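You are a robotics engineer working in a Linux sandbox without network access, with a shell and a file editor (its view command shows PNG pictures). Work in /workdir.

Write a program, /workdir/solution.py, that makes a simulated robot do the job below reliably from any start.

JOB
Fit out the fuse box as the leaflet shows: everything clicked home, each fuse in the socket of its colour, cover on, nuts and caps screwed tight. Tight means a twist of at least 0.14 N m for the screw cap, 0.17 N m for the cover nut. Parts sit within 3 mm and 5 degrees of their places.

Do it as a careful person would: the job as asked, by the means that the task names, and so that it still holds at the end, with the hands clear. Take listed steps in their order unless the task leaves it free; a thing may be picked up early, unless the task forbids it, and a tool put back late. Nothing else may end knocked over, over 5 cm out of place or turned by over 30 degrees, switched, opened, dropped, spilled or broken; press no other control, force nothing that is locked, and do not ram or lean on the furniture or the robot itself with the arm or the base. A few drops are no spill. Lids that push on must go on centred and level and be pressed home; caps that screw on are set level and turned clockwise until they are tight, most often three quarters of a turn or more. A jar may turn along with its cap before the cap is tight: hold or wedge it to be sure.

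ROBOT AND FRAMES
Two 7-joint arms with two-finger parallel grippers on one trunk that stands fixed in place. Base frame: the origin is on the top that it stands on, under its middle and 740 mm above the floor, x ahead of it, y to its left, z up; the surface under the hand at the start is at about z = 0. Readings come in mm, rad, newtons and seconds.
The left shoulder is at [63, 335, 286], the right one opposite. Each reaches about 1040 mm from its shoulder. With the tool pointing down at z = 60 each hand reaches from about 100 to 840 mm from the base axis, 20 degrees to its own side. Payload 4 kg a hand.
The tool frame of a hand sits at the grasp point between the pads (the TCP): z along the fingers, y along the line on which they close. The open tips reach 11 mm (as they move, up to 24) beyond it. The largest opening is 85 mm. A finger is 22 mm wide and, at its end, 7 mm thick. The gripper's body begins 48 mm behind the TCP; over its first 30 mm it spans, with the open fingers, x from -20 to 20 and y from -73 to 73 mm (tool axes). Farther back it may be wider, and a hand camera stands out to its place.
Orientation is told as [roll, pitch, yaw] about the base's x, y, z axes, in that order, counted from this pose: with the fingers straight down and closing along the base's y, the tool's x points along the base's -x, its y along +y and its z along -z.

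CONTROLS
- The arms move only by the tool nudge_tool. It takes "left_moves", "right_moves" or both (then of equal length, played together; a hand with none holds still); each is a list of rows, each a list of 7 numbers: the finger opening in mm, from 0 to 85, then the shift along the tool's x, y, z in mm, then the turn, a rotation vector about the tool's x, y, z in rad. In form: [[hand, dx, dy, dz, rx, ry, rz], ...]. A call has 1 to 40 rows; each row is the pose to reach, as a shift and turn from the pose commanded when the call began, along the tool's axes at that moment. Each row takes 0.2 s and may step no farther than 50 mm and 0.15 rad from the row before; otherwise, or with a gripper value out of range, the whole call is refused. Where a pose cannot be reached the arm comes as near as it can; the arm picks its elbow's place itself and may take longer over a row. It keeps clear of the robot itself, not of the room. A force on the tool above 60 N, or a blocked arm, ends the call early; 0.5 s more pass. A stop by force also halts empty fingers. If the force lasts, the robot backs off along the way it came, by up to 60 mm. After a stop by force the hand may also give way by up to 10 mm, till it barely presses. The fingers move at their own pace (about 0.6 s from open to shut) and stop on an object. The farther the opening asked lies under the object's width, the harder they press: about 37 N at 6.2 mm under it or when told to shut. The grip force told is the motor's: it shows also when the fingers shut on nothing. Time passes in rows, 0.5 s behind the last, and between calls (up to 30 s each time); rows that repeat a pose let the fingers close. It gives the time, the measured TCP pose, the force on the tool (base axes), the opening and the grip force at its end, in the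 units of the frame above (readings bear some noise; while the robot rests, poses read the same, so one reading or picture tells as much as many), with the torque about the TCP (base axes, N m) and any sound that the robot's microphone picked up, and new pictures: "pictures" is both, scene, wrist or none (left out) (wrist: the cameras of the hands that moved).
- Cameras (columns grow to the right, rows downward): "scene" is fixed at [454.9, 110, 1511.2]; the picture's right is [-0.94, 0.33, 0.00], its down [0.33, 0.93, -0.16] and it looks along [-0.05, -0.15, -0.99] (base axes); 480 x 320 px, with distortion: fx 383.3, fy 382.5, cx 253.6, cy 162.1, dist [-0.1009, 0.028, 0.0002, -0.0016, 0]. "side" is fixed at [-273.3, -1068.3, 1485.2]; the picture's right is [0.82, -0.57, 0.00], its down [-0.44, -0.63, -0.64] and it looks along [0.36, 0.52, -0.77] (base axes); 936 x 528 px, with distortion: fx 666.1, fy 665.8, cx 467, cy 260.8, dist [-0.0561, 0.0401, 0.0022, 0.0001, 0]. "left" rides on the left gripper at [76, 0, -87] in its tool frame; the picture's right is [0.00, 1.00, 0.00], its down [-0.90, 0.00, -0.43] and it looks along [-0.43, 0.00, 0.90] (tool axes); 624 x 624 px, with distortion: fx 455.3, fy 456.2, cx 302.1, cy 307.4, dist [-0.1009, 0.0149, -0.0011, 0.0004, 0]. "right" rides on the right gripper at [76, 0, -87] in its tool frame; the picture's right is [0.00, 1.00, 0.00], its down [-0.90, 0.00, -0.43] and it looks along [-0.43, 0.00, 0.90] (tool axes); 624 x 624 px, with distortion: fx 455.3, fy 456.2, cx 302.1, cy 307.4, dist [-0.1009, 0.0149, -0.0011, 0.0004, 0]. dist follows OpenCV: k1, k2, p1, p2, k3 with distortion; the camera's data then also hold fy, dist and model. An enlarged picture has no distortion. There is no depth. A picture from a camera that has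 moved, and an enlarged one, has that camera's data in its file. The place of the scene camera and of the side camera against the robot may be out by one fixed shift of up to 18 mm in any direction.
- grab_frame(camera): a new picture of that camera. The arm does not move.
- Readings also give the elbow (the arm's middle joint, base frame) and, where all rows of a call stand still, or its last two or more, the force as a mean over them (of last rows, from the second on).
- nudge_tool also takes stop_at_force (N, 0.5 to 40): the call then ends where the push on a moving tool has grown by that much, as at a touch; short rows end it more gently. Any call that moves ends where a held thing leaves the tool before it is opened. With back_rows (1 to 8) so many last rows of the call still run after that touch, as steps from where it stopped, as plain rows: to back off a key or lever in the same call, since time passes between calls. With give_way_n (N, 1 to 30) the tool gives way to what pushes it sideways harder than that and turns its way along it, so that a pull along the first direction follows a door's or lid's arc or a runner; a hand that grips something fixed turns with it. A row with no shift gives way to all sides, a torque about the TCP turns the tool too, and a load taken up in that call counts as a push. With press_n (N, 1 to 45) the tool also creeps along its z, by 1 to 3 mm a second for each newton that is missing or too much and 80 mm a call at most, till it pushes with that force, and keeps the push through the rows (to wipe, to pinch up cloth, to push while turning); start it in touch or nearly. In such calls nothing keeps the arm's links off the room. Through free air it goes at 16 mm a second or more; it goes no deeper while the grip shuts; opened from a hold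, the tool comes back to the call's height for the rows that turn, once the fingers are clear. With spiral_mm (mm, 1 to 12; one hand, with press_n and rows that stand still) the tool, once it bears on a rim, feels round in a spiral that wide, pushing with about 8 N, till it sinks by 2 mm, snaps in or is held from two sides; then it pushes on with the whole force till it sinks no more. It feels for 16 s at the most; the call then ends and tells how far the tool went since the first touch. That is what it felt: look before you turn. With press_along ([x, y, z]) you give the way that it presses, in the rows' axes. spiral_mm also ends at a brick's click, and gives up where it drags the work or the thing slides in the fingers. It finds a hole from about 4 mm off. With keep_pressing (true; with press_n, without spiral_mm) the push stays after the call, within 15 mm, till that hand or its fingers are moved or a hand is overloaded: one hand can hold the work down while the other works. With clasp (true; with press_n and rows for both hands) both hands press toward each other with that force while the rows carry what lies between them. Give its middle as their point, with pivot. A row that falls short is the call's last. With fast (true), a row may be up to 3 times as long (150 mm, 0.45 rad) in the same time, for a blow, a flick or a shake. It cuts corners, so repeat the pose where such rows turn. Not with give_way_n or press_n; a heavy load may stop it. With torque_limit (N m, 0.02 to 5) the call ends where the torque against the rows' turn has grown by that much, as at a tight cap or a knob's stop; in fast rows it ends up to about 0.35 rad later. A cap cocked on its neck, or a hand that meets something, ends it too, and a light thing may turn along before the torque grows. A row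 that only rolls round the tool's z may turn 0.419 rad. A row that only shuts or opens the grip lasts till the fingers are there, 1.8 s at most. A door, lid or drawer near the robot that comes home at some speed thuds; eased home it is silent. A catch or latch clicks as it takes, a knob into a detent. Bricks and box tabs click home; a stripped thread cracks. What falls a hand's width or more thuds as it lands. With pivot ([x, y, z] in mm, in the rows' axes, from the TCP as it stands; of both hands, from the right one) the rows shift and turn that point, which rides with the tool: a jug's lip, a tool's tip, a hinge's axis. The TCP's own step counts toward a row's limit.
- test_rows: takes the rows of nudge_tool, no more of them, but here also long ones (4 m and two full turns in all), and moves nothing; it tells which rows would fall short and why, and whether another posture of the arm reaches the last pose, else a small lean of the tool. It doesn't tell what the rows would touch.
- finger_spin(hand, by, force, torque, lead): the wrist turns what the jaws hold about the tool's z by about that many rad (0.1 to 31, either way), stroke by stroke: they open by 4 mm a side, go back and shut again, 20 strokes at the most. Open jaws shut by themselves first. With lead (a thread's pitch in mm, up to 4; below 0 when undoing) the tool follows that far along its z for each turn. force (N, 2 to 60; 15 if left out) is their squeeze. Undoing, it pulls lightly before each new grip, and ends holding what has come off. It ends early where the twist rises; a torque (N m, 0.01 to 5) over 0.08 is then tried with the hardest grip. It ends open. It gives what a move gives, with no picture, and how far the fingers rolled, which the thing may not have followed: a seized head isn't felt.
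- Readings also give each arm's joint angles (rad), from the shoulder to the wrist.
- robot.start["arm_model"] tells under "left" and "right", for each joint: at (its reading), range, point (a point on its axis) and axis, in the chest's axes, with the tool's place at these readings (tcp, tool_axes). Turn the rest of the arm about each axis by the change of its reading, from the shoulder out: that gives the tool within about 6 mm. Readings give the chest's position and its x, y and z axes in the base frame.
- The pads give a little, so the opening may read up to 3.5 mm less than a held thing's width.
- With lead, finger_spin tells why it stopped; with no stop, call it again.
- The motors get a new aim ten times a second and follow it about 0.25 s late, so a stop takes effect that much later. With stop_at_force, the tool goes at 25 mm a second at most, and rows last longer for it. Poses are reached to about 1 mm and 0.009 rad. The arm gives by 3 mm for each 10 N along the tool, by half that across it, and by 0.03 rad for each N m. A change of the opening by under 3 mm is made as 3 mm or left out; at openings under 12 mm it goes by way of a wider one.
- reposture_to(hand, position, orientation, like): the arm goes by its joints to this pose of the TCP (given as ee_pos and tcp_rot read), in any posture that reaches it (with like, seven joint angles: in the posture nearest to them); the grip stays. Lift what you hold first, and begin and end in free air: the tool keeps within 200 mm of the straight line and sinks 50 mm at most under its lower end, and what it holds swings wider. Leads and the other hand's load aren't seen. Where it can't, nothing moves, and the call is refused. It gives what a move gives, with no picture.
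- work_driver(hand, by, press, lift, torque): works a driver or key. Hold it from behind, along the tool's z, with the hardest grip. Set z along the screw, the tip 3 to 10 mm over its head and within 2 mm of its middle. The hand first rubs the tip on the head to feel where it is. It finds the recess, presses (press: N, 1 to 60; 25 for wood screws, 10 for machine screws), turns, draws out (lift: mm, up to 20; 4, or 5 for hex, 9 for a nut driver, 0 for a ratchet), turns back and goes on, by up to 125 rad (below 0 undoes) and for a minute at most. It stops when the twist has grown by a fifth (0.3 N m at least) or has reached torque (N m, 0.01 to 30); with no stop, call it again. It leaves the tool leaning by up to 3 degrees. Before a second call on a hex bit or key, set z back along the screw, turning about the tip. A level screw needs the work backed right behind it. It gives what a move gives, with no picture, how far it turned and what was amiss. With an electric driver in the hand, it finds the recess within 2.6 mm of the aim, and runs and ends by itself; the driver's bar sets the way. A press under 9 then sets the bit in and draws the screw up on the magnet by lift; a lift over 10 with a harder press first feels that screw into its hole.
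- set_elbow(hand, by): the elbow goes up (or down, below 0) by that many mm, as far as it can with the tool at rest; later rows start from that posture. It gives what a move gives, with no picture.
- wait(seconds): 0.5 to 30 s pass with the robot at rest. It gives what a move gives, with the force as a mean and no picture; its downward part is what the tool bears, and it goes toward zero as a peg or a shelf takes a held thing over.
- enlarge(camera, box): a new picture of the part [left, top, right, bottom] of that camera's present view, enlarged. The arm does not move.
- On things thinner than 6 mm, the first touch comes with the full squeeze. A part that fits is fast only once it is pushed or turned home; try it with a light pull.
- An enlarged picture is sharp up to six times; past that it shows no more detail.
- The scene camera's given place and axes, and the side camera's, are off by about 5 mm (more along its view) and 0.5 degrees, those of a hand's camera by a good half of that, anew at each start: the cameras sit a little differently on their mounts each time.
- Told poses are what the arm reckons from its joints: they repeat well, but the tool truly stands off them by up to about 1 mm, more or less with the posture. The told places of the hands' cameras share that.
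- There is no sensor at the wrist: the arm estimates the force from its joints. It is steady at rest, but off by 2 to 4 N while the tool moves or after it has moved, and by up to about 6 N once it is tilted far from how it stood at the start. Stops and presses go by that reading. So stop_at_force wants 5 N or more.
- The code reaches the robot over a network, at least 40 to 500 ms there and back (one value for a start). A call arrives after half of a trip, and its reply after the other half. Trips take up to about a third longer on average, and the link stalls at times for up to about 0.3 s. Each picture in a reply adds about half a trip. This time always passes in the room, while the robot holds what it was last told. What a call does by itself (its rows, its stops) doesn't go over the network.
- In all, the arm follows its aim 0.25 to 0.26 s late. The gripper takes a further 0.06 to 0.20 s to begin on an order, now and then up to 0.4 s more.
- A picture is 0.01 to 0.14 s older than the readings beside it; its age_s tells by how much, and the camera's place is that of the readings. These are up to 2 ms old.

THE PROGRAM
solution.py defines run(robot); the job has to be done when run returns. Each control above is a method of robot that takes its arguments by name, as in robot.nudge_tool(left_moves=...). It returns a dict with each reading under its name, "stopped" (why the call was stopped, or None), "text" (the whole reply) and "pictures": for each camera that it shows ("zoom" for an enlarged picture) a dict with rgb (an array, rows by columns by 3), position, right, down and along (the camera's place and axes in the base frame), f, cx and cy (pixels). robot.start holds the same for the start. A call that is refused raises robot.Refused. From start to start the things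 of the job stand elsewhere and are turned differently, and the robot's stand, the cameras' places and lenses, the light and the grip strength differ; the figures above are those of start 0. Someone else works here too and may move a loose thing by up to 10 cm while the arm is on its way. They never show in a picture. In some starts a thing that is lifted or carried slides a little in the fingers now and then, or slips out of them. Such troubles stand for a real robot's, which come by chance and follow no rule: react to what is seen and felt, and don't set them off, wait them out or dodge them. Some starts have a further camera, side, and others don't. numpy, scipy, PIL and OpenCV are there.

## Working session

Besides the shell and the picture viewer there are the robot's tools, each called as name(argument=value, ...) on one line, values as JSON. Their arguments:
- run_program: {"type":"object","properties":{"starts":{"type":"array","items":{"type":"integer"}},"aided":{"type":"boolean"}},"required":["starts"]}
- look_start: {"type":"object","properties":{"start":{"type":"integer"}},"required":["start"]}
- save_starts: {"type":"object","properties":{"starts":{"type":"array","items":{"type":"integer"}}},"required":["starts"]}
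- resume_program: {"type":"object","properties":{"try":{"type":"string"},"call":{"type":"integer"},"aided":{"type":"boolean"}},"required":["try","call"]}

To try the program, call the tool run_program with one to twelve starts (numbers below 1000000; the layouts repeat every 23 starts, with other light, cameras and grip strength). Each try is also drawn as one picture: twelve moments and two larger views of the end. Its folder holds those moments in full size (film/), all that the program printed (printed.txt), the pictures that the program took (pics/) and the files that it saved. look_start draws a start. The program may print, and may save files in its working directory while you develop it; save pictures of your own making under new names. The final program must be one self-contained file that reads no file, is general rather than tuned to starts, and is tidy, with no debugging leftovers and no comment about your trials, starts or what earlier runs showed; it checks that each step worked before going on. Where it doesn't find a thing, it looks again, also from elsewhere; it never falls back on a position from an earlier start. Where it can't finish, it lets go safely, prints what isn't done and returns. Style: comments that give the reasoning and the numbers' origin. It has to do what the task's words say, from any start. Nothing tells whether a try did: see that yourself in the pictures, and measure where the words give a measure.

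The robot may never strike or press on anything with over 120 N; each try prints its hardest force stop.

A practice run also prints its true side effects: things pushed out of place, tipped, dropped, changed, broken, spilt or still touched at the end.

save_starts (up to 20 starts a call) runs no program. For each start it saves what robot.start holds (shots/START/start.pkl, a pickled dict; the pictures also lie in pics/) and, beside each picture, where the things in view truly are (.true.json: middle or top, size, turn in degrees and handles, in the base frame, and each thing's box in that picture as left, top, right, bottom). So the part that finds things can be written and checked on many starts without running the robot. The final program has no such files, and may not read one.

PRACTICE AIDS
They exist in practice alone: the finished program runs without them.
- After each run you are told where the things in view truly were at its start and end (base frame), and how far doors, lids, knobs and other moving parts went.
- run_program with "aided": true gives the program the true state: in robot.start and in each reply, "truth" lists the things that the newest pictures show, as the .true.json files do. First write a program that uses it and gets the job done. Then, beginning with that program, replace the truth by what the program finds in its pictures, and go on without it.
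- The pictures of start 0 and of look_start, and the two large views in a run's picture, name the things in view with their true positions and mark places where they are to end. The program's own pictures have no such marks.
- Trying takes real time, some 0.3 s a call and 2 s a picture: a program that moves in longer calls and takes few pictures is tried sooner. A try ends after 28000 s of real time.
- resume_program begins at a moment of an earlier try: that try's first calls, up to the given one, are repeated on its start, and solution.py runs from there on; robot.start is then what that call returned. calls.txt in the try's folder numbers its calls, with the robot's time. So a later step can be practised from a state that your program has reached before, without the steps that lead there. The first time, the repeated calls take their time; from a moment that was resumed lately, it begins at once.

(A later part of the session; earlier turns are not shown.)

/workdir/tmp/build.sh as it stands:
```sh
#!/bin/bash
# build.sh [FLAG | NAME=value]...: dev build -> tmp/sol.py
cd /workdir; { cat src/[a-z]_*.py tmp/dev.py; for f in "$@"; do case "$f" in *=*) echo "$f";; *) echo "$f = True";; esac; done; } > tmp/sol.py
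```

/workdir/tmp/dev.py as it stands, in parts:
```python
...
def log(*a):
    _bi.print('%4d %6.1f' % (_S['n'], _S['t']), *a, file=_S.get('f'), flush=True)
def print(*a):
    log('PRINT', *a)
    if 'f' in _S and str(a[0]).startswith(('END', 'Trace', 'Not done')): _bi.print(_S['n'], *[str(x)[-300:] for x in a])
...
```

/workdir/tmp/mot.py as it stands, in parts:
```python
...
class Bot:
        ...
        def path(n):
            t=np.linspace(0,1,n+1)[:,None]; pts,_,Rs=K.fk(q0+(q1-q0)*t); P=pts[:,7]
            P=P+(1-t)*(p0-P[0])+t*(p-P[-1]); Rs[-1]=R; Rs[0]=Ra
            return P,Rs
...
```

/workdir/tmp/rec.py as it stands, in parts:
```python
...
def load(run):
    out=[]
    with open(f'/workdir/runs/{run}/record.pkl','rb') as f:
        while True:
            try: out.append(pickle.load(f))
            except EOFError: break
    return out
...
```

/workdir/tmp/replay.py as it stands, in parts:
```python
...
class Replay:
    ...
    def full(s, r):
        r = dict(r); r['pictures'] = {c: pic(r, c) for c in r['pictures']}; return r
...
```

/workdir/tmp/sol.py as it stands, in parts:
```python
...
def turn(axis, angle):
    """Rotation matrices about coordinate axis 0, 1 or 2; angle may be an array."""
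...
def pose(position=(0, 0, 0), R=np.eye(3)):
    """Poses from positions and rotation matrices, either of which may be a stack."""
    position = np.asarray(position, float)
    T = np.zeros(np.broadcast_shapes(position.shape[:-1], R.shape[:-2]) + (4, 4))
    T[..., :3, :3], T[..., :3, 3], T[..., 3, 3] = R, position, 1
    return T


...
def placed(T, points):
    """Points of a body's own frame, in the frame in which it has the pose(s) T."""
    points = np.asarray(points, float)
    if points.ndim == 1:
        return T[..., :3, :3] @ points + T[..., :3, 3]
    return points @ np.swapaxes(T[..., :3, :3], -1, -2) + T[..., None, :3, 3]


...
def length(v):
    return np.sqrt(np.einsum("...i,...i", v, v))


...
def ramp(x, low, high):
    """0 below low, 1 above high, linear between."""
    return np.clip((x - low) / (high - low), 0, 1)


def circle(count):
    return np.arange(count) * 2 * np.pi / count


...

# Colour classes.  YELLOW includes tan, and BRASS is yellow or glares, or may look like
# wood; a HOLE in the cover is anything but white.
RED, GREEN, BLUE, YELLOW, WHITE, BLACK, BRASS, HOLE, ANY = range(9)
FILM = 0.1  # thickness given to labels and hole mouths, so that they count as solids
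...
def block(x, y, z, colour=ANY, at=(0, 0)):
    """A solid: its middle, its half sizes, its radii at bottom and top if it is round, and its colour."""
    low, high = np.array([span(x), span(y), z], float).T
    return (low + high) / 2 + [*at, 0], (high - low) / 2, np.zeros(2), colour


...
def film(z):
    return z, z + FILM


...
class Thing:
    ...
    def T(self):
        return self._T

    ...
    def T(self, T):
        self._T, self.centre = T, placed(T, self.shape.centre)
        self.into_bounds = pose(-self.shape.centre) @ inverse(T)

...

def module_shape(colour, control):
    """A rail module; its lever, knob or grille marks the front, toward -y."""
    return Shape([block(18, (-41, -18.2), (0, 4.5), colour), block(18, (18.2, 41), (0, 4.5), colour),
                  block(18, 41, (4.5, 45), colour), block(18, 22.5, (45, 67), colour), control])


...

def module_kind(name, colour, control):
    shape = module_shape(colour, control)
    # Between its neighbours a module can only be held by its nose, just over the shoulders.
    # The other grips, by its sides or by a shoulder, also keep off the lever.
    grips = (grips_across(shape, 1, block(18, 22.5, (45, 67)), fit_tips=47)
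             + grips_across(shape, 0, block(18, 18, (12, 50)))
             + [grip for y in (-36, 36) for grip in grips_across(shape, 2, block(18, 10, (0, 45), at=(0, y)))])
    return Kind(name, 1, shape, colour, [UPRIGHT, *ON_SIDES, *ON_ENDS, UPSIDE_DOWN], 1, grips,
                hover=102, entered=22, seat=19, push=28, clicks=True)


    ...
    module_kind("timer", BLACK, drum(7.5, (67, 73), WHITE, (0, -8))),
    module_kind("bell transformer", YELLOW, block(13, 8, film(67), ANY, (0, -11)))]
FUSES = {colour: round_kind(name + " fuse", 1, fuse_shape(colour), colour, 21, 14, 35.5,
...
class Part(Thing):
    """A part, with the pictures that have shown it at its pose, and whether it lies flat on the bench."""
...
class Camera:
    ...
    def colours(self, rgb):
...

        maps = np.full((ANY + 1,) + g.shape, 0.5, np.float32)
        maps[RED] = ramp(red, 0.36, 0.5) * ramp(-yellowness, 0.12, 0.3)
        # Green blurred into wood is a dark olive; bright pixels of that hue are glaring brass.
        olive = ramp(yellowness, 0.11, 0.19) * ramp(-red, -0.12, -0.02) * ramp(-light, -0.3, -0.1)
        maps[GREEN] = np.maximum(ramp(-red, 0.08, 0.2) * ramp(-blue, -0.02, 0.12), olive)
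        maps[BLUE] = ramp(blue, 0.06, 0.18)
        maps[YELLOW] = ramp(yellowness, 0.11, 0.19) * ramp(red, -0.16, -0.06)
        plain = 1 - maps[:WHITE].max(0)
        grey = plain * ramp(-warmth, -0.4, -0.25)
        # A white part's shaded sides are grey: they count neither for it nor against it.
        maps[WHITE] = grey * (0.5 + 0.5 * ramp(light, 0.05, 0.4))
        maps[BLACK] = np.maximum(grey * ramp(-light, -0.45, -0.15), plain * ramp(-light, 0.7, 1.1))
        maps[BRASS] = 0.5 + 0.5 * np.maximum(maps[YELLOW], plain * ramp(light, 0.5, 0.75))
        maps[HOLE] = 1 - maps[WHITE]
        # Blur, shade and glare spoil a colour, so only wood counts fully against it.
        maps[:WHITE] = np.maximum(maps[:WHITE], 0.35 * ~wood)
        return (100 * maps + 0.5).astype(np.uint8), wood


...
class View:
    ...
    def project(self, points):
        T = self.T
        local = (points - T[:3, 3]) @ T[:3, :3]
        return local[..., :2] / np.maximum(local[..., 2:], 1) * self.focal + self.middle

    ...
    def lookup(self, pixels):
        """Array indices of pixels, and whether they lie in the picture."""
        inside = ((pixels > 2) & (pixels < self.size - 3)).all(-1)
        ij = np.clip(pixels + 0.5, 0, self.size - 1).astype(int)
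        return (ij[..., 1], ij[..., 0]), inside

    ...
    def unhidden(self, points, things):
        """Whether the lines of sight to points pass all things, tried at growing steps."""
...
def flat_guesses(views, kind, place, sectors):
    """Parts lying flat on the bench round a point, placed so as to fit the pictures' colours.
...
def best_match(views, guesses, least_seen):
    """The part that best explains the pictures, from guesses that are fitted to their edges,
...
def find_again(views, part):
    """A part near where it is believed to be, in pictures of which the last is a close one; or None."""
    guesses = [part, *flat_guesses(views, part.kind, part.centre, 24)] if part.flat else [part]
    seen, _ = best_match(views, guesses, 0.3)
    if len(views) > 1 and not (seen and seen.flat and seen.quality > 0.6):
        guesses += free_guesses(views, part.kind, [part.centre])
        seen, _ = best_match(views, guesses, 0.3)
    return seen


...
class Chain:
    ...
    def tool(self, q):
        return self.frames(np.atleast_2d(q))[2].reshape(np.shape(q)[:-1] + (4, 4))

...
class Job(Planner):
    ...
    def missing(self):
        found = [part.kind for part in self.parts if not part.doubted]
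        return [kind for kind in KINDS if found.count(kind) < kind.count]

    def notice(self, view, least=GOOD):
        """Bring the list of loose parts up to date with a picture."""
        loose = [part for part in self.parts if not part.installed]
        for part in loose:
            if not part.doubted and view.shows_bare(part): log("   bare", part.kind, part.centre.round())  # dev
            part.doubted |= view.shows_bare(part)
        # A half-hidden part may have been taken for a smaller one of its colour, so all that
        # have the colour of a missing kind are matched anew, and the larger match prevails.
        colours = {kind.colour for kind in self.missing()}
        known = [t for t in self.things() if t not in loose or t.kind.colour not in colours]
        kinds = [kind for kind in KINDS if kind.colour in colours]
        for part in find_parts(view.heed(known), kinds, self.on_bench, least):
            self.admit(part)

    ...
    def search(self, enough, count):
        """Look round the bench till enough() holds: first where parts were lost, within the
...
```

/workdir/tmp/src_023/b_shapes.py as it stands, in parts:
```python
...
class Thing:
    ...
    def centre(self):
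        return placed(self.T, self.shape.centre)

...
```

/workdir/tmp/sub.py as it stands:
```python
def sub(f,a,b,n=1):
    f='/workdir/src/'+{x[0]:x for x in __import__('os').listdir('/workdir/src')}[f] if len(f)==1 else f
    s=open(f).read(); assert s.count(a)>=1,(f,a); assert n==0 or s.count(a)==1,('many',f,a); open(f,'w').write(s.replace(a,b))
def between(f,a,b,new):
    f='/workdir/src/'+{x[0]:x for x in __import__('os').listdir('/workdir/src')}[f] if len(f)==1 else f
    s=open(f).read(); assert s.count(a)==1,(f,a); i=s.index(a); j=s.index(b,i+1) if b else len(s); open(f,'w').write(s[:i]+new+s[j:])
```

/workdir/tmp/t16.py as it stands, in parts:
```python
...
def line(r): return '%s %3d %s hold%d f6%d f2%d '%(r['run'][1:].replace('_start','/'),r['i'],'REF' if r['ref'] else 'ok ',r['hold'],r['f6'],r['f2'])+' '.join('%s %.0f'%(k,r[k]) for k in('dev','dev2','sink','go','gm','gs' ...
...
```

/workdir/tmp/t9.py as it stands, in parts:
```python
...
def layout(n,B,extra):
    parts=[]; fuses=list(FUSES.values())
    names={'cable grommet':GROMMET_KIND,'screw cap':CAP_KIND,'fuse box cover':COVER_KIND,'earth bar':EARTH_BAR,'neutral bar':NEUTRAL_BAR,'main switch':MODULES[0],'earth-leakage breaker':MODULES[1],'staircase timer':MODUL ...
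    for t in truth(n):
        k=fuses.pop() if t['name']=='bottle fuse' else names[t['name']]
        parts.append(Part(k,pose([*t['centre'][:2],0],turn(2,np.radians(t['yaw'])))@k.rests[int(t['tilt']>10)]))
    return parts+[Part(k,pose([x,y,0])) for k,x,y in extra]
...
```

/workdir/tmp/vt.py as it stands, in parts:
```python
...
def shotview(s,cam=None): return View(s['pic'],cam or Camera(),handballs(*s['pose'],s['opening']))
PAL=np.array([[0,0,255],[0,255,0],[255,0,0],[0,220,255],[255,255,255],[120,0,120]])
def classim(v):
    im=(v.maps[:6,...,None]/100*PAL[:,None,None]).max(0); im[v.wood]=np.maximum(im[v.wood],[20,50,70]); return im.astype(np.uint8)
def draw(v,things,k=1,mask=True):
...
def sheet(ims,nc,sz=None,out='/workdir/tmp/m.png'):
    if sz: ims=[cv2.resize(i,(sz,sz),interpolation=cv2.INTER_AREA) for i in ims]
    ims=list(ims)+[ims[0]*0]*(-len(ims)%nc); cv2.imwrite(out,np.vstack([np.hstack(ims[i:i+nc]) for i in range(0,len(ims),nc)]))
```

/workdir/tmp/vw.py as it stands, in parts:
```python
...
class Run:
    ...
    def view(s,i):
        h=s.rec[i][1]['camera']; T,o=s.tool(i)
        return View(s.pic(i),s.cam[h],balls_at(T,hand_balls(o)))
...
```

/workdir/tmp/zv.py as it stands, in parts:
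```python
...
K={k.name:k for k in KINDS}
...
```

View /workdir/tmp/m.png

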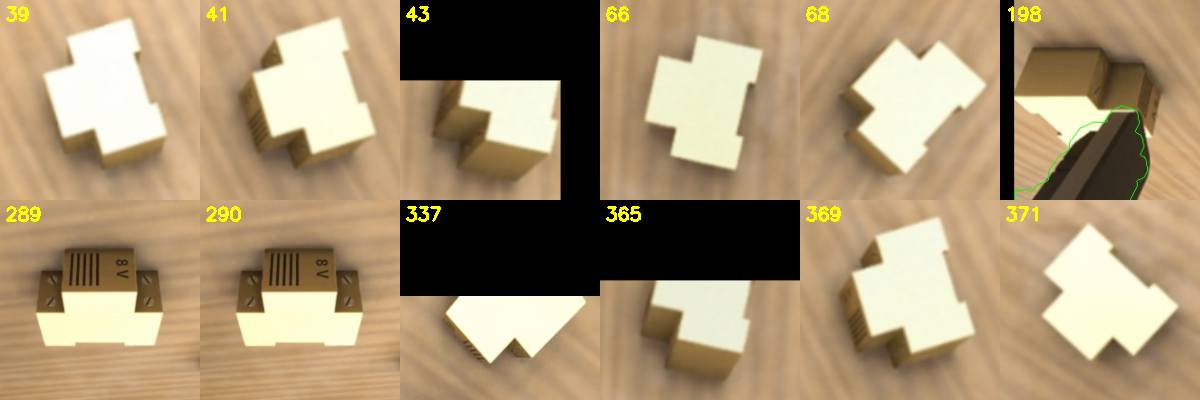

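```bash
cd /workdir/tmp; cat > t44.py <<'E'
from zv import *
import glob, os
rows=[]
for d in sorted(glob.glob('/workdir/runs/02[0234]_start*')):
    run=os.path.basename(d)
    if not os.path.exists(d+'/layout.pkl'): continue
    R=Run(run); box,parts,cols=pickle.load(open(d+'/layout.pkl','rb'))
    parts=[Part(K[n],T) for n,T,q in parts]
    if run=='024_start101':
        for p in parts:
            if p.kind.name.startswith('earth-l') and p.centre[1]<-600: p.kind=K['bell transformer']; p.shape=p.kind.shape
    end=int(re.search(r'(\d+) +[\d.]+ SURVEY',R.text)[1])
    for i,(n,k,r) in enumerate(R.rec[:end+1]):
        if n!='grab_frame' or i<9: continue
        v=R.view(i); tint=np.median(v.camera.wood_tints,0); wood=np.median(v.smooth[v.wood],0)/100
        for p in parts:
            if p.kind.colour not in (WHITE,YELLOW): continue
            s=p.shape; up=((s.normal@p.T[2,:3])>.7)&(s.skin_colour==p.kind.colour); P=placed(p.T,s.skin[up]); P=P[v.unhidden(P,[p])]
            if len(P)<.5*up.sum() or len(P)<4: continue
            c=v.smooth[v.lookup(v.project(P))[0]]/100; c=np.median(c[c[:,1]>=np.median(c[:,1])],0)
            u=v.project(p.centre)
            rows.append((run,i,p.kind.name,p.kind.colour,*c,*tint,*wood,length((u-v.middle)/v.focal)))
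    del R
pickle.dump(rows,open('cols.pkl','wb')); print(len(rows))
E
timeout 570 python t44.py; cat > t45.py <<'E'
import pickle,numpy as np,cv2
rows=pickle.load(open('cols.pkl','rb')); im=np.full((620,1240,3),255,np.uint8)
col={'bell transformer':(0,140,255),'nut':(0,0,255),'yellow fuse':(0,200,200),'cap':(255,0,0),'cover':(0,160,0),'earth-leakage breaker':(200,0,200)}
for run,i,name,c,R,G,B,t0,t1,wr,wg,wb,rad in rows:
    red,blue=np.log((R+3)/(G+3)),np.log((B+3)/(G+3))
    for k,(x,y) in enumerate(((G,blue),(G,-(red-t0+.25)-(blue-t1-.31)))):
        yy=int(100-y*700) if k==0 else int(500-y*700)
        cv2.circle(im,(int(620*k+(x-130)*4.7),yy),2,col[name],-1)
for y in np.arange(-.7,.71,.1):
    cv2.line(im,(0,int(100-y*700)),(600,int(100-y*700)),(220,220,220)); cv2.putText(im,'%.1f'%y,(0,int(100-y*700)),0,.4,(0,0,0))
    cv2.line(im,(620,int(500-y*700)),(1240,int(500-y*700)),(220,220,220)); cv2.putText(im,'%.1f'%y,(620,int(500-y*700)),0,.4,(0,0,0))
for x in range(140,256,20):
    for k in (0,1): cv2.putText(im,str(x),(int(620*k+(x-130)*4.7),612),0,.4,(0,0,0))
cv2.imwrite('m.png',im)
E
python t45.py
```

```text
1295
```

View /workdir/tmp/m.png

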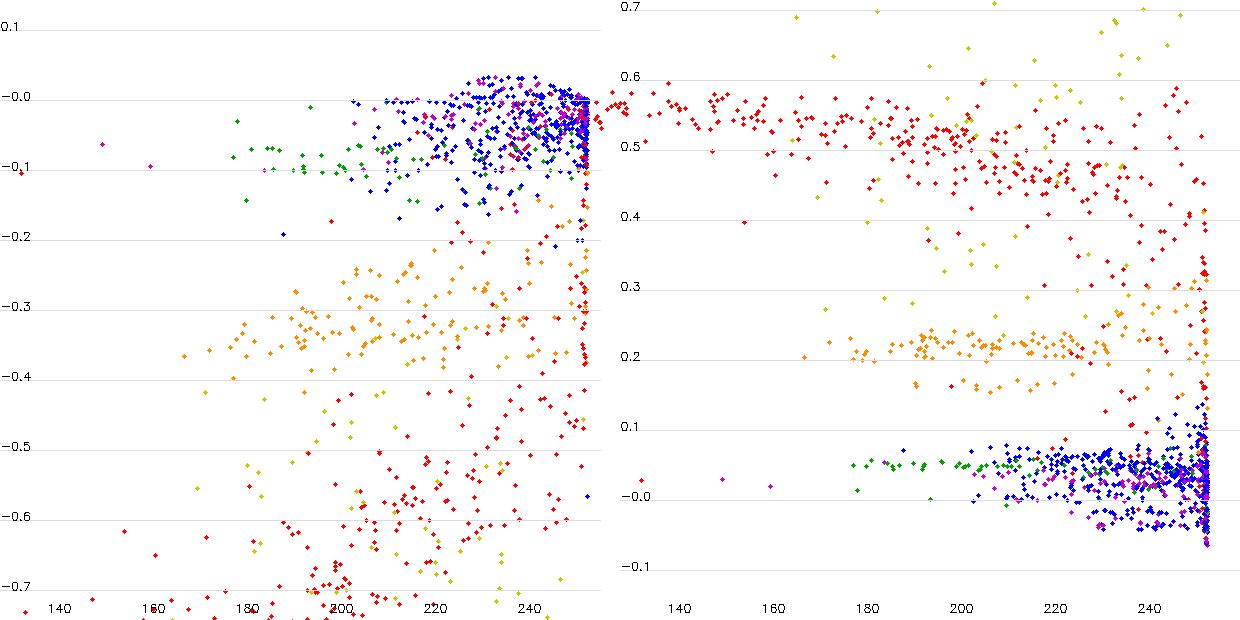

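```bash
cd /workdir/tmp; awk '/STEP bell/,/STEP .*fuse/' ../runs/024_start102/log.txt | grep -v "   box\|held\|tight\|touch\|pressed" | cut -c1-150; cat > t46.py <<'E'
from zv import *
import glob, os
ims=[]
for d in sorted(glob.glob('/workdir/runs/024_start*'))[1:]:
    R=Run(os.path.basename(d)); t=R.text[R.text.index('STEP bell'):]; t=t[:t.index('check')]
    calls=[int(m[1]) for m in re.finditer(r'(\d+) +[\d.]+ +close look',t)]
    for i in calls[-2:]:
        v=R.view(i); im=draw(v,[],1,False)[162:462,152:452]; im=cv2.resize(im,(200,200),interpolation=cv2.INTER_AREA); cv2.putText(im,'%s:%d'%(d[-3:],i),(5,20),0,.5,(0,255,255),1); ims.append(im)
sheet(ims,6)
E
python t46.py
```

```text
 371  844.1 STEP bell transformer real 2341 cpu 247 MB 304
 371  844.1   plan left [ 220. -160.    0.] lean 30 60 opening 61.0 cost 18.6 18.5
 374  852.6    close look (array([ 0.1, -0.4,  0. ]), 'up 0.0 quality 0.82', 4, '')
 374  852.6   plan left [ 220. -160.    0.] lean 30 60 opening 61.0 cost 14.6 18.5
 377  866.2    close look (array([ 0. , -0.2, -0.2]), 'up 0.0 quality 0.76', 4, '')
 379  879.1    last look [1.2 0.9 0. ] 0.001 support 0.64 colour 1.00
 389  897.6   plan left final lean 0 0 opening 61.0 cost 3.9 11.7
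 392  902.8    close look (array([ 0.9, -0.4, -0.1]), 'up 1.0 quality 0.64', 1, '')
 392  902.8   plan left final lean 0 0 opening 61.0 cost 1.5 2.7
 394  905.9    close look (array([-0. ,  0. , -0.1]), 'up 1.0 quality 0.53', 2, '')
 396  922.0    last look [-0.2  0.4 -0.3] 0.003 support 0.37 colour 0.96
 414  950.3    check [ 0.6 -0.6  0. ] 0.003 support 0.52 ['0.78', '0.98']
 414  950.3 STEP green fuse real 2522 cpu 291 MB 304
```

View /workdir/tmp/m.png

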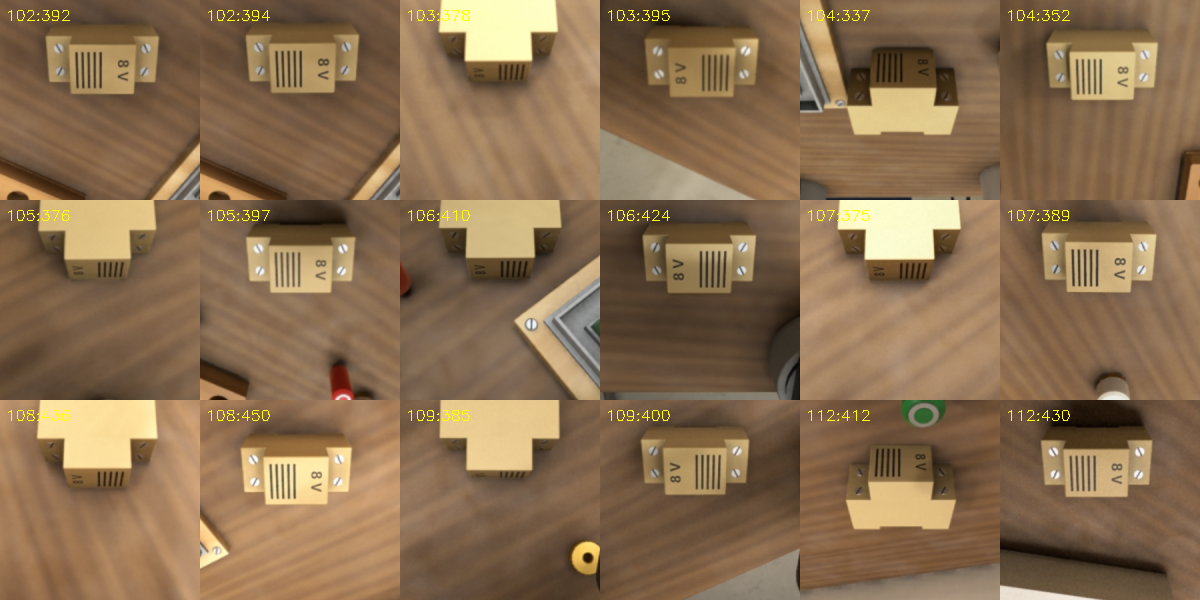

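```bash
cd /workdir/tmp; cat > t47.py <<'E'
from zv import *
import glob, os
k=K['bell transformer']; data=[]; ims=[]
for d in sorted(glob.glob('/workdir/runs/024_start*'))[1:]+['/workdir/runs/020_start13']:
    R=Run(os.path.basename(d)); t=R.text[R.text.index('STEP bell'):]; t=t[:t.index('STEP',10)]
    for m in re.finditer(r'(\d+) +[\d.]+ +close look.*up (-?[01])',t):
        i=int(m[1]); v=R.view(i); T=R.tool(i)[0]
        c=placed(T,[0,0,110.]); best=None
        for z in (0,-15,15):
            p,_=best_match([v],list(flat_guesses([v],k,placed(T,[0,0,110.+z]),24)),.3)
            if p and (best is None or p.quality>best.quality): best=p
        if best is None or best.quality<.45: continue
        def ortho(T):
            g=np.stack(np.meshgrid(np.arange(-24,24,.2),np.arange(-20,20,.2)),-1)[...,::-1]
            return cv2.remap(v.smooth,v.project(placed(T,np.dstack([g,0*g[...,0]+67]).reshape(-1,3))).reshape(200,240,2).astype(np.float32),None,cv2.INTER_LINEAR)/100
        o=ortho(best.T); flip=o[40:160,25:105].mean()>o[40:160,135:215].mean()
        T=best.T@pose(R=turn(2,np.pi*flip)); data.append((os.path.basename(d),i,T))
        o=ortho(T); print(d[-3:],i,'up %.0f'%T[2,2],'flipped' if flip else '','%.2f'%best.quality,'%.2f'%(o[40:160,25:105].mean()/o[40:160,135:215].mean()))
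        if T[2,2]>.9: ims.append(o[...,::-1].astype(np.uint8))
pickle.dump(data,open('bells.pkl','wb')); ims=ims[:9]; m=np.mean(ims,0); sheet(ims+[m.astype(np.uint8)],5)
p=m[60:140].mean((0,2)); print(p[:130:2].round()); print(m[:,30:100].mean((1,2))[::3].round())
E
python t47.py
```

```text
102 374 up 0  0.82 0.81
102 377 up -0  0.74 0.80
102 392 up 1 flipped 0.65 0.80
102 394 up 1 flipped 0.55 0.80
103 361 up 0 flipped 0.77 0.75
103 375 up 0  0.63 0.82
103 378 up 0  0.59 0.82
103 395 up 1  0.58 0.84
104 334 up 0  0.72 0.79
104 337 up 0  0.73 0.78
104 352 up 1  0.66 0.79
105 360 up 0 flipped 0.68 1.00
105 362 up 0 flipped 0.91 0.99
105 376 up 0  0.61 0.81
105 397 up 1  0.57 0.85
106 407 up -0  0.54 0.75
106 410 up -0  0.61 0.74
106 424 up 1  0.66 0.87
107 372 up 0  0.55 0.78
107 375 up 0 flipped 0.58 0.78
107 389 up 1 flipped 0.66 0.76
108 433 up -0  0.67 0.81
108 436 up 0  0.70 0.80
108 450 up 1  0.59 0.83
109 360 up 0  0.50 0.95
109 363 up -0 flipped 0.66 0.99
109 365 up 0 flipped 0.62 0.89
109 379 up -0 flipped 0.46 0.83
109 382 up -0  0.49 0.81
109 385 up 0 flipped 0.49 0.81
109 400 up 1  0.66 0.87
112 392 up 0  0.81 0.81
112 409 up -0  0.83 0.79
112 412 up -0  0.85 0.79
112 430 up 1  0.59 0.81
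t13 347 up -0 flipped 0.53 0.99
t13 361 up 0  0.57 0.78
t13 369 up -0  0.80 0.76
t13 372 up 0 flipped 0.63 0.76
t13 375 up 0  0.61 0.76
t13 378 up -0  0.76 0.76
t13 393 up 1  0.64 0.83
[114. 113. 113. 117. 127. 142. 153. 159. 160. 160. 161. 161. 160. 153. 132.  98.  73.  70.  92. 126. 150. 160. 160. 153. 130.  97.  73.  71.  94. 128. 152. 160. 160.
 153. 132.  99.  74.  72.  94. 125. 150. 159. 160. 154. 133. 100.  75.  72.  93. 126. 150. 159. 160. 153. 131.  98.  73.  70.  92. 125. 150. 158. 159. 159. 158.]
[ 86.  85.  88. 102. 129. 149. 155. 156. 156. 156. 156. 148. 128. 117. 115. 115. 115. 116. 116. 116. 116. 116. 117. 117. 117. 117. 117. 117. 117. 117. 118. 118. 118.
 118. 118. 118. 118. 118. 118. 118. 118. 119. 119. 119. 119. 120. 120. 121. 121. 121. 121. 121. 121. 121. 125. 141. 159. 164. 164. 164. 164. 162. 146. 119. 101.  96.
  95.]
```

View /workdir/tmp/m.png

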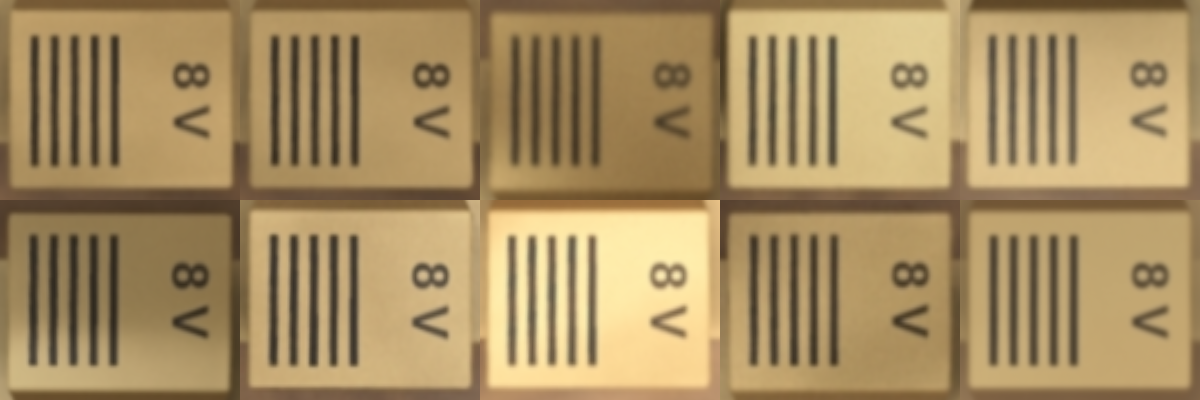

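```bash
cd /workdir/tmp; cat > p6.py <<'E'
from sub import *
sub('b','def module_shape(colour, control):','def module_shape(colour, front):')
sub('b','block(18, 22.5, (45, 67), colour), control])','block(18, 22.5, (45, 67), colour), *front])')
sub('c','''def module_kind(name, colour, control):
    shape = module_shape(colour, control)''','''def module_kind(name, colour, *front):
    shape = module_shape(colour, front)''')
sub('c','''    module_kind("bell transformer", YELLOW, block(13, 8, film(67), ANY, (0, -11)))]''','''    module_kind("bell transformer", TAN, *(block(13, 0.8, film(67), ANY, (0, y - 0.2)) for y in range(-17, 0, 4)))]''')
sub('b','''# Colour classes.  YELLOW includes tan, and BRASS is yellow or glares, or may look like
# wood; a HOLE in the cover is anything but white.
RED, GREEN, BLUE, YELLOW, WHITE, BLACK, BRASS, HOLE, ANY = range(9)''','''# Colour classes.  TAN is yellowish or overexposed, BRASS may look like wood besides, and a
# HOLE in the cover is anything but white.
RED, GREEN, BLUE, YELLOW, TAN, WHITE, BLACK, BRASS, HOLE, ANY = range(10)''')
sub('d','plain = 1 - maps[:WHITE].max(0)','plain = 1 - maps[:TAN].max(0)')
sub('d','''        maps[BRASS] =''','''        # Overexposed, tan looks as white as white does; the shaded sides then have to tell.
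        maps[TAN] = np.maximum(maps[YELLOW], 0.93 * grey * ramp(g, np.log(190), np.log(215)))
        maps[BRASS] =''')
E
python p6.py; bash build.sh; sed -i 's/PAL=np.array(\[\[0,0,255\],\[0,255,0\],\[255,0,0\],\[0,220,255\],/PAL=np.array([[0,0,255],[0,255,0],[255,0,0],[0,220,255],[0,0,0],/; s/v.maps\[:6,/v.maps[:7,/' vt.py; cat > t48.py <<'E'
from zv import *
k=K['bell transformer']; e=K['earth-leakage breaker']; runs={}
for run,i,T in pickle.load(open('bells.pkl','rb')):
    if run not in runs: runs={run:Run(run)}
    v=runs[run].view(i); F=pose(R=turn(2,np.pi))
    r=[best_match([v],[Part(kk,TT)],.3) for kk,TT in ((k,T),(k,T@F),(e,T),(e,T@F))]
    print(run[-3:],i,'up %.0f'%T[2,2],'q %.2f'%(r[0][0].quality if r[0][0] else 0),' '.join('%.2f'%(x[1]/(r[0][1]+1)) for x in r[1:]),end=' | ' if i%2 else '\n')
E
python t48.py
```

```text
102 374 up 0 q 0.93 0.44 0.00 0.00
102 377 up -0 q 0.86 0.44 0.00 0.00 | 102 392 up 1 q 0.87 0.31 0.00 0.00
102 394 up 1 q 0.73 0.31 0.00 0.00
103 361 up 0 q 0.81 1.00 0.00 0.00 | 103 375 up 0 q 0.80 0.31 0.00 0.00 | 103 378 up 0 q 0.75 0.32 0.00 0.00
103 395 up 1 q 0.74 0.38 0.00 0.00 | 104 334 up 0 q 0.89 0.42 0.00 0.00
104 337 up 0 q 0.85 0.40 0.00 0.00 | 104 352 up 1 q 0.80 0.40 0.00 0.00
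105 360 up 0 q 0.82 0.96 0.00 0.00
105 362 up 0 q 0.86 1.00 0.00 0.00
105 376 up 0 q 0.79 0.50 0.00 0.00
105 397 up 1 q 0.76 0.34 0.00 0.00 | 106 407 up -0 q 0.68 0.31 0.00 0.00 | 106 410 up -0 q 0.67 0.38 0.00 0.00
106 424 up 1 q 0.78 0.29 0.00 0.00
107 372 up 0 q 0.75 0.25 0.00 0.00
107 375 up 0 q 0.79 0.38 0.00 0.00 | 107 389 up 1 q 0.83 0.34 0.00 0.00 | 108 433 up -0 q 0.84 0.42 0.00 0.00 | 108 436 up 0 q 0.84 0.40 0.00 0.00
108 450 up 1 q 0.80 0.28 0.00 0.00
109 360 up 0 q 0.48 0.85 0.00 0.00
109 363 up -0 q 0.66 1.04 0.00 0.00 | 109 365 up 0 q 0.64 1.02 0.00 0.00 | 109 379 up -0 q 0.62 0.53 0.00 0.00 | 109 382 up -0 q 0.62 0.53 0.00 0.00
109 385 up 0 q 0.61 0.61 0.00 0.00 | 109 400 up 1 q 0.85 0.29 0.00 0.00
112 392 up 0 q 0.94 0.49 0.00 0.00
112 409 up -0 q 0.95 0.47 0.00 0.00 | 112 412 up -0 q 0.96 0.49 0.00 0.00
112 430 up 1 q 0.82 0.33 0.00 0.00
t13 347 up -0 q 0.51 1.00 0.00 0.00 | t13 361 up 0 q 0.79 0.30 0.00 0.00 | t13 369 up -0 q 0.90 0.51 0.00 0.00 | t13 372 up 0 q 0.86 0.36 0.00 0.00
t13 375 up 0 q 0.80 0.38 0.00 0.00 | t13 378 up -0 q 0.91 0.45 0.00 0.00
t13 393 up 1 q 0.80 0.31 0.00 0.00 | 
```

```bash
cd /workdir/tmp; cat > p6.py <<'E'
from sub import *
sub('i','''        colours = {kind.colour for kind in self.missing()}
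''','''        colours, pale = {kind.colour for kind in self.missing()}, {YELLOW, TAN, WHITE}
        colours |= pale if colours & pale else set()
''')
sub('d','''        seen, _ = best_match(views, guesses, 0.3)
    return seen
''','''        seen, _ = best_match(views, guesses, 0.3)
    if seen and seen.kind in MODULES:  # from afar it may have been taken for another one
        seen, _ = best_match(views, [Part(kind, seen.T @ pose(R=turn(2, yaw)), flat=seen.flat)
                                     for kind in MODULES for yaw in circle(2)], 0.3)
    return seen if seen and seen.kind is part.kind else None
''')
E
python p6.py; bash build.sh; awk '/STEP nut/,/STEP cap/' ../runs/024_start108/log.txt | grep -v "   box\|held\|tight\|touch\|pressed" | cut -c1-150 | head -30; awk '/STEP nut/,/STEP cap/' ../runs/024_start104/log.txt | cut -c1-220 | head -36
```

```text
 585 1281.4 STEP nut real 2946 cpu 279 MB 317
 585 1281.4   plan left [400. 480.   0.] lean 45 45 opening 32.7 cost 20.6 18.2
 588 1287.3    close look (array([-0. ,  0.1,  0. ]), 'up 1.0 quality 0.79', 4, '')
 590 1290.9    last look [-0.  0. -0.] 0.000 support 0.64 colour -0.14
 590 1290.9 PRINT nut: the nut has been moved
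 597 1303.6    found nut [174. 354.   7.] up 1.0 quality 0.91 ['nut']
 597 1303.6   plan left [400. 480.   0.] lean 45 45 opening 32.7 cost 25.1 18.4
 600 1311.3    close look (array([-0.8,  0.9, -0.1]), 'up 1.0 quality 0.74', 2, '')
 602 1314.3    last look [-0.2 -0.1 -0.1] 0.000 support 0.67 colour -0.17
 602 1314.3 PRINT nut: the nut has been moved
 609 1328.8    found nut [174. 354.   7.] up 1.0 quality 0.93 ['nut']
 609 1328.8   plan left [400. 480.   0.] lean 45 45 opening 32.7 cost 27.0 16.3
 614 1345.0    close look (array([-0.7,  0.8, -0.2]), 'up 1.0 quality 0.80', 2, '')
 616 1348.1    last look [-0.1 -0.6 -0.1] 0.000 support 0.66 colour -0.15
 616 1348.1 PRINT nut: the nut has been moved
 624 1368.8    found nut [174. 354.   7.] up 1.0 quality 0.98 ['nut']
 624 1368.8   plan left [460. 540.   0.] lean 45 45 opening 32.7 cost 27.5 16.7
 629 1386.0    close look (array([-0.8,  0.5, -0.1]), 'up 1.0 quality 0.77', 2, '')
 631 1389.3    last look [-0.4 -0.2 -0.1] 0.000 support 0.71 colour -0.14
 631 1389.3 PRINT nut: the nut has been moved
 639 1409.0    found nut [174. 354.   7.] up 1.0 quality 0.94 ['nut']
 639 1409.0   plan right [260. -60.   0.] lean 15 15 opening 40.7 cost 9.7 26.8
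 644 1427.9    close look (array([ 0. ,  0.2, -0. ]), 'up 1.0 quality 0.74', 3, '')
 646 1431.1    last look [0. 0. 0.] 0.000 support 0.00 colour -0.30
 646 1431.1 PRINT nut: the nut has been moved
 654 1447.3    found nut [173. 355.   7.] up 1.0 quality 0.95 ['nut']
 654 1447.3   plan right [260. -60.   0.] lean 15 15 opening 40.7 cost 9.2 27.0
 660 1462.5    close look (array([-1.5,  0.1,  0. ]), 'up 1.0 quality 0.72', 2, '')
 662 1465.4    last look [0. 0. 0.] 0.000 support 0.00 colour -0.30
 662 1465.4 PRINT nut: the nut has been moved
 490 1178.2 STEP nut real 2815 cpu 267 MB 296
 490 1178.2   plan right final lean 0 0 opening 40.7 cost 4.4 3.0
 495 1191.0    close look (array([-0.3, -0.1,  0. ]), 'up 1.0 quality 0.79', 3, '')
 497 1194.5    last look [2.1 0.8 0.2] 0.000 support 0.70 colour 1.00
 503 1204.3    held [ 0.47 -0.25  0.08] [-0. -0. -0.] support 0.76
 503 1204.3    tight [ 0.51 -0.25  0.  ] support 0.75
 503 1204.3    box [ 0.2  -0.54  0.  ] support 0.81
 507 1210.1    touch 75.5 [-0.3 -0.4] grip 24.8
 508 1211.9    pressed 75.4 [-0.3 -0.4] [-0.2 -0.3  5.2] {'None'}
 509 1276.0    spin {'stopped': None, 'time_s': 1276.0, 'fingers rolled': 17.104, 'strokes': 6}
 509 1276.0    rolled 17.1, tool 5.3 over home
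 510 1347.8    spin {'stopped': None, 'time_s': 1347.8, 'fingers rolled': 15.708, 'strokes': 6}
 510 1347.8    rolled 32.8, tool 5.3 over home
 511 1386.3    !! finger_spin the twist at the wrist rose to the torque asked for None
 511 1386.3    spin {'stopped': 'the twist at the wrist rose to the torque asked for', 'time_s': 1386.3, 'fingers rolled': 5.166, 'strokes': 4}
 511 1386.3    rolled 38.0, tool 5.1 over home
 517 1395.9    check [ 1.1 -1.5  1.3] 0.000 support 0.71 ['0.94', '0.92']
 517 1395.9 STEP nut real 3157 cpu 270 MB 296
 517 1395.9   plan right [140. 120.   0.] lean 15 15 opening 40.7 cost 3.0 9.6
 519 1400.1    close look (array([-0.7,  0.5,  0. ]), 'up 1.0 quality 0.73', 2, '')
 521 1403.3    last look [-1.4  2.5  0.1] 0.000 support 0.44 colour 1.00
 529 1419.5   plan right final lean 0 0 opening 40.7 cost 2.6 3.0
 532 1424.5    close look (array([ 2.9,  0.3, -0. ]), 'up 1.0 quality 0.78', 1, '')
 534 1427.0    last look [ 0.3 -0.1  0.1] 0.000 support 0.92 colour 1.00
 538 1434.0    !! reposture_to stopped (right hand): the held thing left the tool; the commanded pose is now the measured one thud
 538 1434.0 PRINT nut: the nut slipped out of the fingers
 544 1445.7    found nut [241. 124.   7.] up 1.0 quality 0.86 []
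 544 1445.7   plan right final lean 0 0 opening 40.7 cost 16.6 5.0
 547 1457.6    close look (array([-1.9,  2.9, -0. ]), 'up 1.0 quality 0.76', 2, '')
 549 1460.9    last look [-0.1  0.3 -0.1] 0.000 support 0.67 colour 1.00
 555 1470.2    held [-0.88  0.08  2.58] [-0.  0.  0.] support 0.81
 555 1470.2    box [ 0.6   1.2  -0.11] support 0.88
 559 1476.3    touch 66.3 [0.3 0.6] grip 24.5
 560 1478.1    pressed 66.3 [0.3 0.7] [-0.6  0.1  6.5] {'None'}
 561 1539.1    spin {'stopped': None, 'time_s': 1539.1, 'fingers rolled': 14.661, 'strokes': 6}
 561 1539.1    rolled 14.7, tool -2.2 over home
```

```bash
cd /workdir/tmp; awk '$1>=561 && $1<=582' ../runs/024_start104/log.txt | cut -c1-170; awk '$1>=600 && $1<=660' ../runs/024_start102/log.txt | cut -c1-170; grep -h "rolled [0-9]\|touch 7\|touch 6" ../runs/024_start10[35]/log.txt | cut -c13-70 | tr '\n' '|' ; cat rv.py; python rv.py 024_start108 588 590 602 646
```

```text
 561 1539.1    spin {'stopped': None, 'time_s': 1539.1, 'fingers rolled': 14.661, 'strokes': 6}
 561 1539.1    rolled 14.7, tool -2.2 over home
 562 1610.6    spin {'stopped': None, 'time_s': 1610.6, 'fingers rolled': 15.708, 'strokes': 6}
 562 1610.6    rolled 30.4, tool -2.0 over home
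 563 1682.5    spin {'stopped': None, 'time_s': 1682.5, 'fingers rolled': 15.708, 'strokes': 6}
 563 1682.5    rolled 46.1, tool -1.7 over home
 564 1725.8    spin {'stopped': None, 'time_s': 1725.8, 'fingers rolled': 7.802, 'strokes': 4}
 564 1725.8    rolled 53.9, tool -1.1 over home
 564 1725.8 PRINT nut: the nut doesn't tighten (None)
 571 1741.1    fallen nut (array([110.7,  17.6,  72.3]), array([0.08, 0.01, 1.  ]), 'quality 0.67')
 581 1764.6    fallen nut (array([110.4,  17.9,  72. ]), array([ 0.03, -0.06,  1.  ]), 'quality 0.72')
 601 1437.9    close look (array([-0.6, -0.4, -0. ]), 'up 1.0 quality 0.81', 1, '')
 603 1439.8    last look [ 0.6 -0.2  0. ] 0.000 support 0.01 colour -0.93
 603 1439.8 PRINT nut: the nut has been moved
 611 1457.9    fallen nut None
 613 1462.3    found nut [497. 579.   7.] up 1.0 quality 0.82 []
 613 1462.3   plan left final lean 0 0 opening 40.7 cost 3.8 4.7
 615 1466.4    close look (array([ 0.7, -0.2, -0.1]), 'up 1.0 quality 0.76', 2, '')
 617 1468.7    last look [-0.1 -0.4  0. ] 0.000 support 0.82 colour 1.00
 623 1478.1    held [-1.1  -0.04 -0.23] [ 0. -0. -0.] support 0.81
 623 1478.1    tight [-1.25 -0.03 -0.  ] support 0.78
 623 1478.1    box [ 2.41 -2.66  3.8 ] support 0.55
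 627 1482.6    touch 74.0 [-0.7 -0.4] grip 24.8
 628 1484.1    pressed 73.8 [-0.1 -0.5] [-0.7  2.4  5.9] {'None'}
 629 1503.1    !! finger_spin the grip shut on nothing None
 629 1503.1    spin {'stopped': 'the grip shut on nothing', 'time_s': 1503.1, 'head pan, tilt': [0.367, 1.201], 'fingers rolled': 1.047, 'strokes': 1}
 629 1503.1    rolled 1.0, tool 2.5 over home
 629 1503.1 PRINT nut: the nut doesn't tighten (the grip shut on nothing)
 636 1514.7    fallen nut (array([88.5, 11.6, 77. ]), array([ 0.01, -0.03,  1.  ]), 'quality 0.82')
 636 1514.7    found nut [337.  27.  77.] up 1.0 quality 0.82 []
 636 1514.7   plan left final lean 2 0 opening 40.7 cost 25.1 1.7
 638 1528.7    close look (array([-0. , -0.2, -0. ]), 'up 1.0 quality 0.86', 3, 'FREE')
 640 1537.8    last look [0.3 0.2 0. ] 0.000 support 0.67 colour 1.00
 646 1543.9    held [ 0.59 -0.39 -0.37] [0. 0. 0.] support 0.81
 646 1543.9    tight [ 0.35 -0.38  0.  ] support 0.78
 646 1543.9    box [-0.06  0.34  0.09] support 0.69
 650 1548.2    touch 75.7 [-0.3 -0.2] grip 24.8
 651 1549.7    pressed 75.7 [-0.3 -0.2] [-2.5  2.6  5.9] {'None'}
 652 1612.0    spin {'stopped': None, 'time_s': 1612.0, 'head pan, tilt': [0.367, 1.201], 'fingers rolled': 15.533, 'strokes': 6}
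 652 1612.0    rolled 15.5, tool 5.1 over home
 653 1683.6    spin {'stopped': None, 'time_s': 1683.6, 'head pan, tilt': [0.367, 1.201], 'fingers rolled': 15.708, 'strokes': 6}
 653 1683.6    rolled 31.2, tool 3.0 over home
 654 1731.2    !! finger_spin the twist at the wrist rose to the torque asked for None
 654 1731.2    spin {'stopped': 'the twist at the wrist rose to the torque asked for', 'time_s': 1731.2, 'head pan, tilt': [0.367, 1.201], 'fingers rolled': 6.51, 'stroke
 654 1731.2    rolled 37.8, tool 2.7 over home
 660 1740.8    check [-0.   0.4  0.6] 0.000 support 0.82 ['-0.30', '0.98']
 660 1740.8 STEP cap real 3592 cpu 332 MB 304
 660 1740.8   plan left final lean 0 0 opening 50.0 cost 6.0 3.7
   touch 74.9 [-0.2  0.3] grip 24.9|   rolled 14.0, tool 3.4 over home|   rolled 29.7, tool 1.0 over home|   rolled 38.0, tool -0.7 over home|   touch 74.6 [ 0.3 -0.1] grip 24.1|   rolled 16.1, tool 3.2 over home|   rolled 31.8, tool 1.4 over home|   rolled 38.0, tool 0.2 over home|   touch 71.3 [0.4 0.3] grip 33.6|   rolled 16.6, tool 2.8 over home|   rolled 18.7, tool 1.9 over home|   touch 71.4 [0.3 0. ] grip 33.6|   rolled 18.0, tool 3.1 over home|   rolled 18.5, tool 3.2 over home|   touch 71.1 [-0.5 -0.1] grip 33.6|   rolled 15.4, tool 3.3 over home|   rolled 18.7, tool 1.9 over home|   touch 71.8 [-0.2 -0. ] grip 33.9|   rolled 14.0, tool 3.3 over home|   rolled 18.7, tool 1.6 over home|   touch 75.5 [-0.2  0. ] grip 24.8|   rolled 13.8, tool 3.9 over home|   rolled 29.5, tool 0.9 over home|   rolled 37.8, tool -0.9 over home|   touch 75.0 [-0.4  0.4] grip 24.8|   rolled 14.0, tool 4.4 over home|   rolled 29.7, tool 2.1 over home|   rolled 38.0, tool 1.2 over home|   touch 71.0 [-0.   0.3] grip 34.0|   rolled 14.0, tool 3.0 over home|   rolled 18.7, tool 0.9 over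 home|   touch 70.8 [ 0.1 -0. ] grip 33.5|   rolled 17.6, tool 1.6 over home|   rolled 18.9, tool 1.1 over home|   touch 71.2 [-0.6  0.1] grip 33.5|   rolled 13.6, tool 5.0 over home|   rolled 18.8, tool 2.1 over home|   touch 70.0 [-0.1  0.3] grip 32.7|   rolled 13.6, tool 3.2 over home|   rolled 18.3, tool 0.6 over home|import sys; sys.path.insert(0,'/workdir/tmp')
from rec import *
# rv.py run call call ... -> tmp/m.png
rec=load(sys.argv[1]); ims=[]
for c in map(int,sys.argv[2:]):
    r=rec[c][2]; cam=list(r['pictures'])[0]; im=pic(r,cam)['rgb'][:,:,::-1].copy(); im=cv2.resize(im,(624,624)); cv2.putText(im,str(c),(5,20),0,.7,(0,255,255),2); ims.append(im)
nc=min(len(ims),2 if len(ims)<5 else 3)
if nc==3: ims=[cv2.resize(i,(480,480),interpolation=cv2.INTER_AREA) for i in ims]
ims+= [ims[0]*0]*(-len(ims)%nc); cv2.imwrite('/workdir/tmp/m.png',np.vstack([np.hstack(ims[i:i+nc]) for i in range(0,len(ims),nc)]))
```

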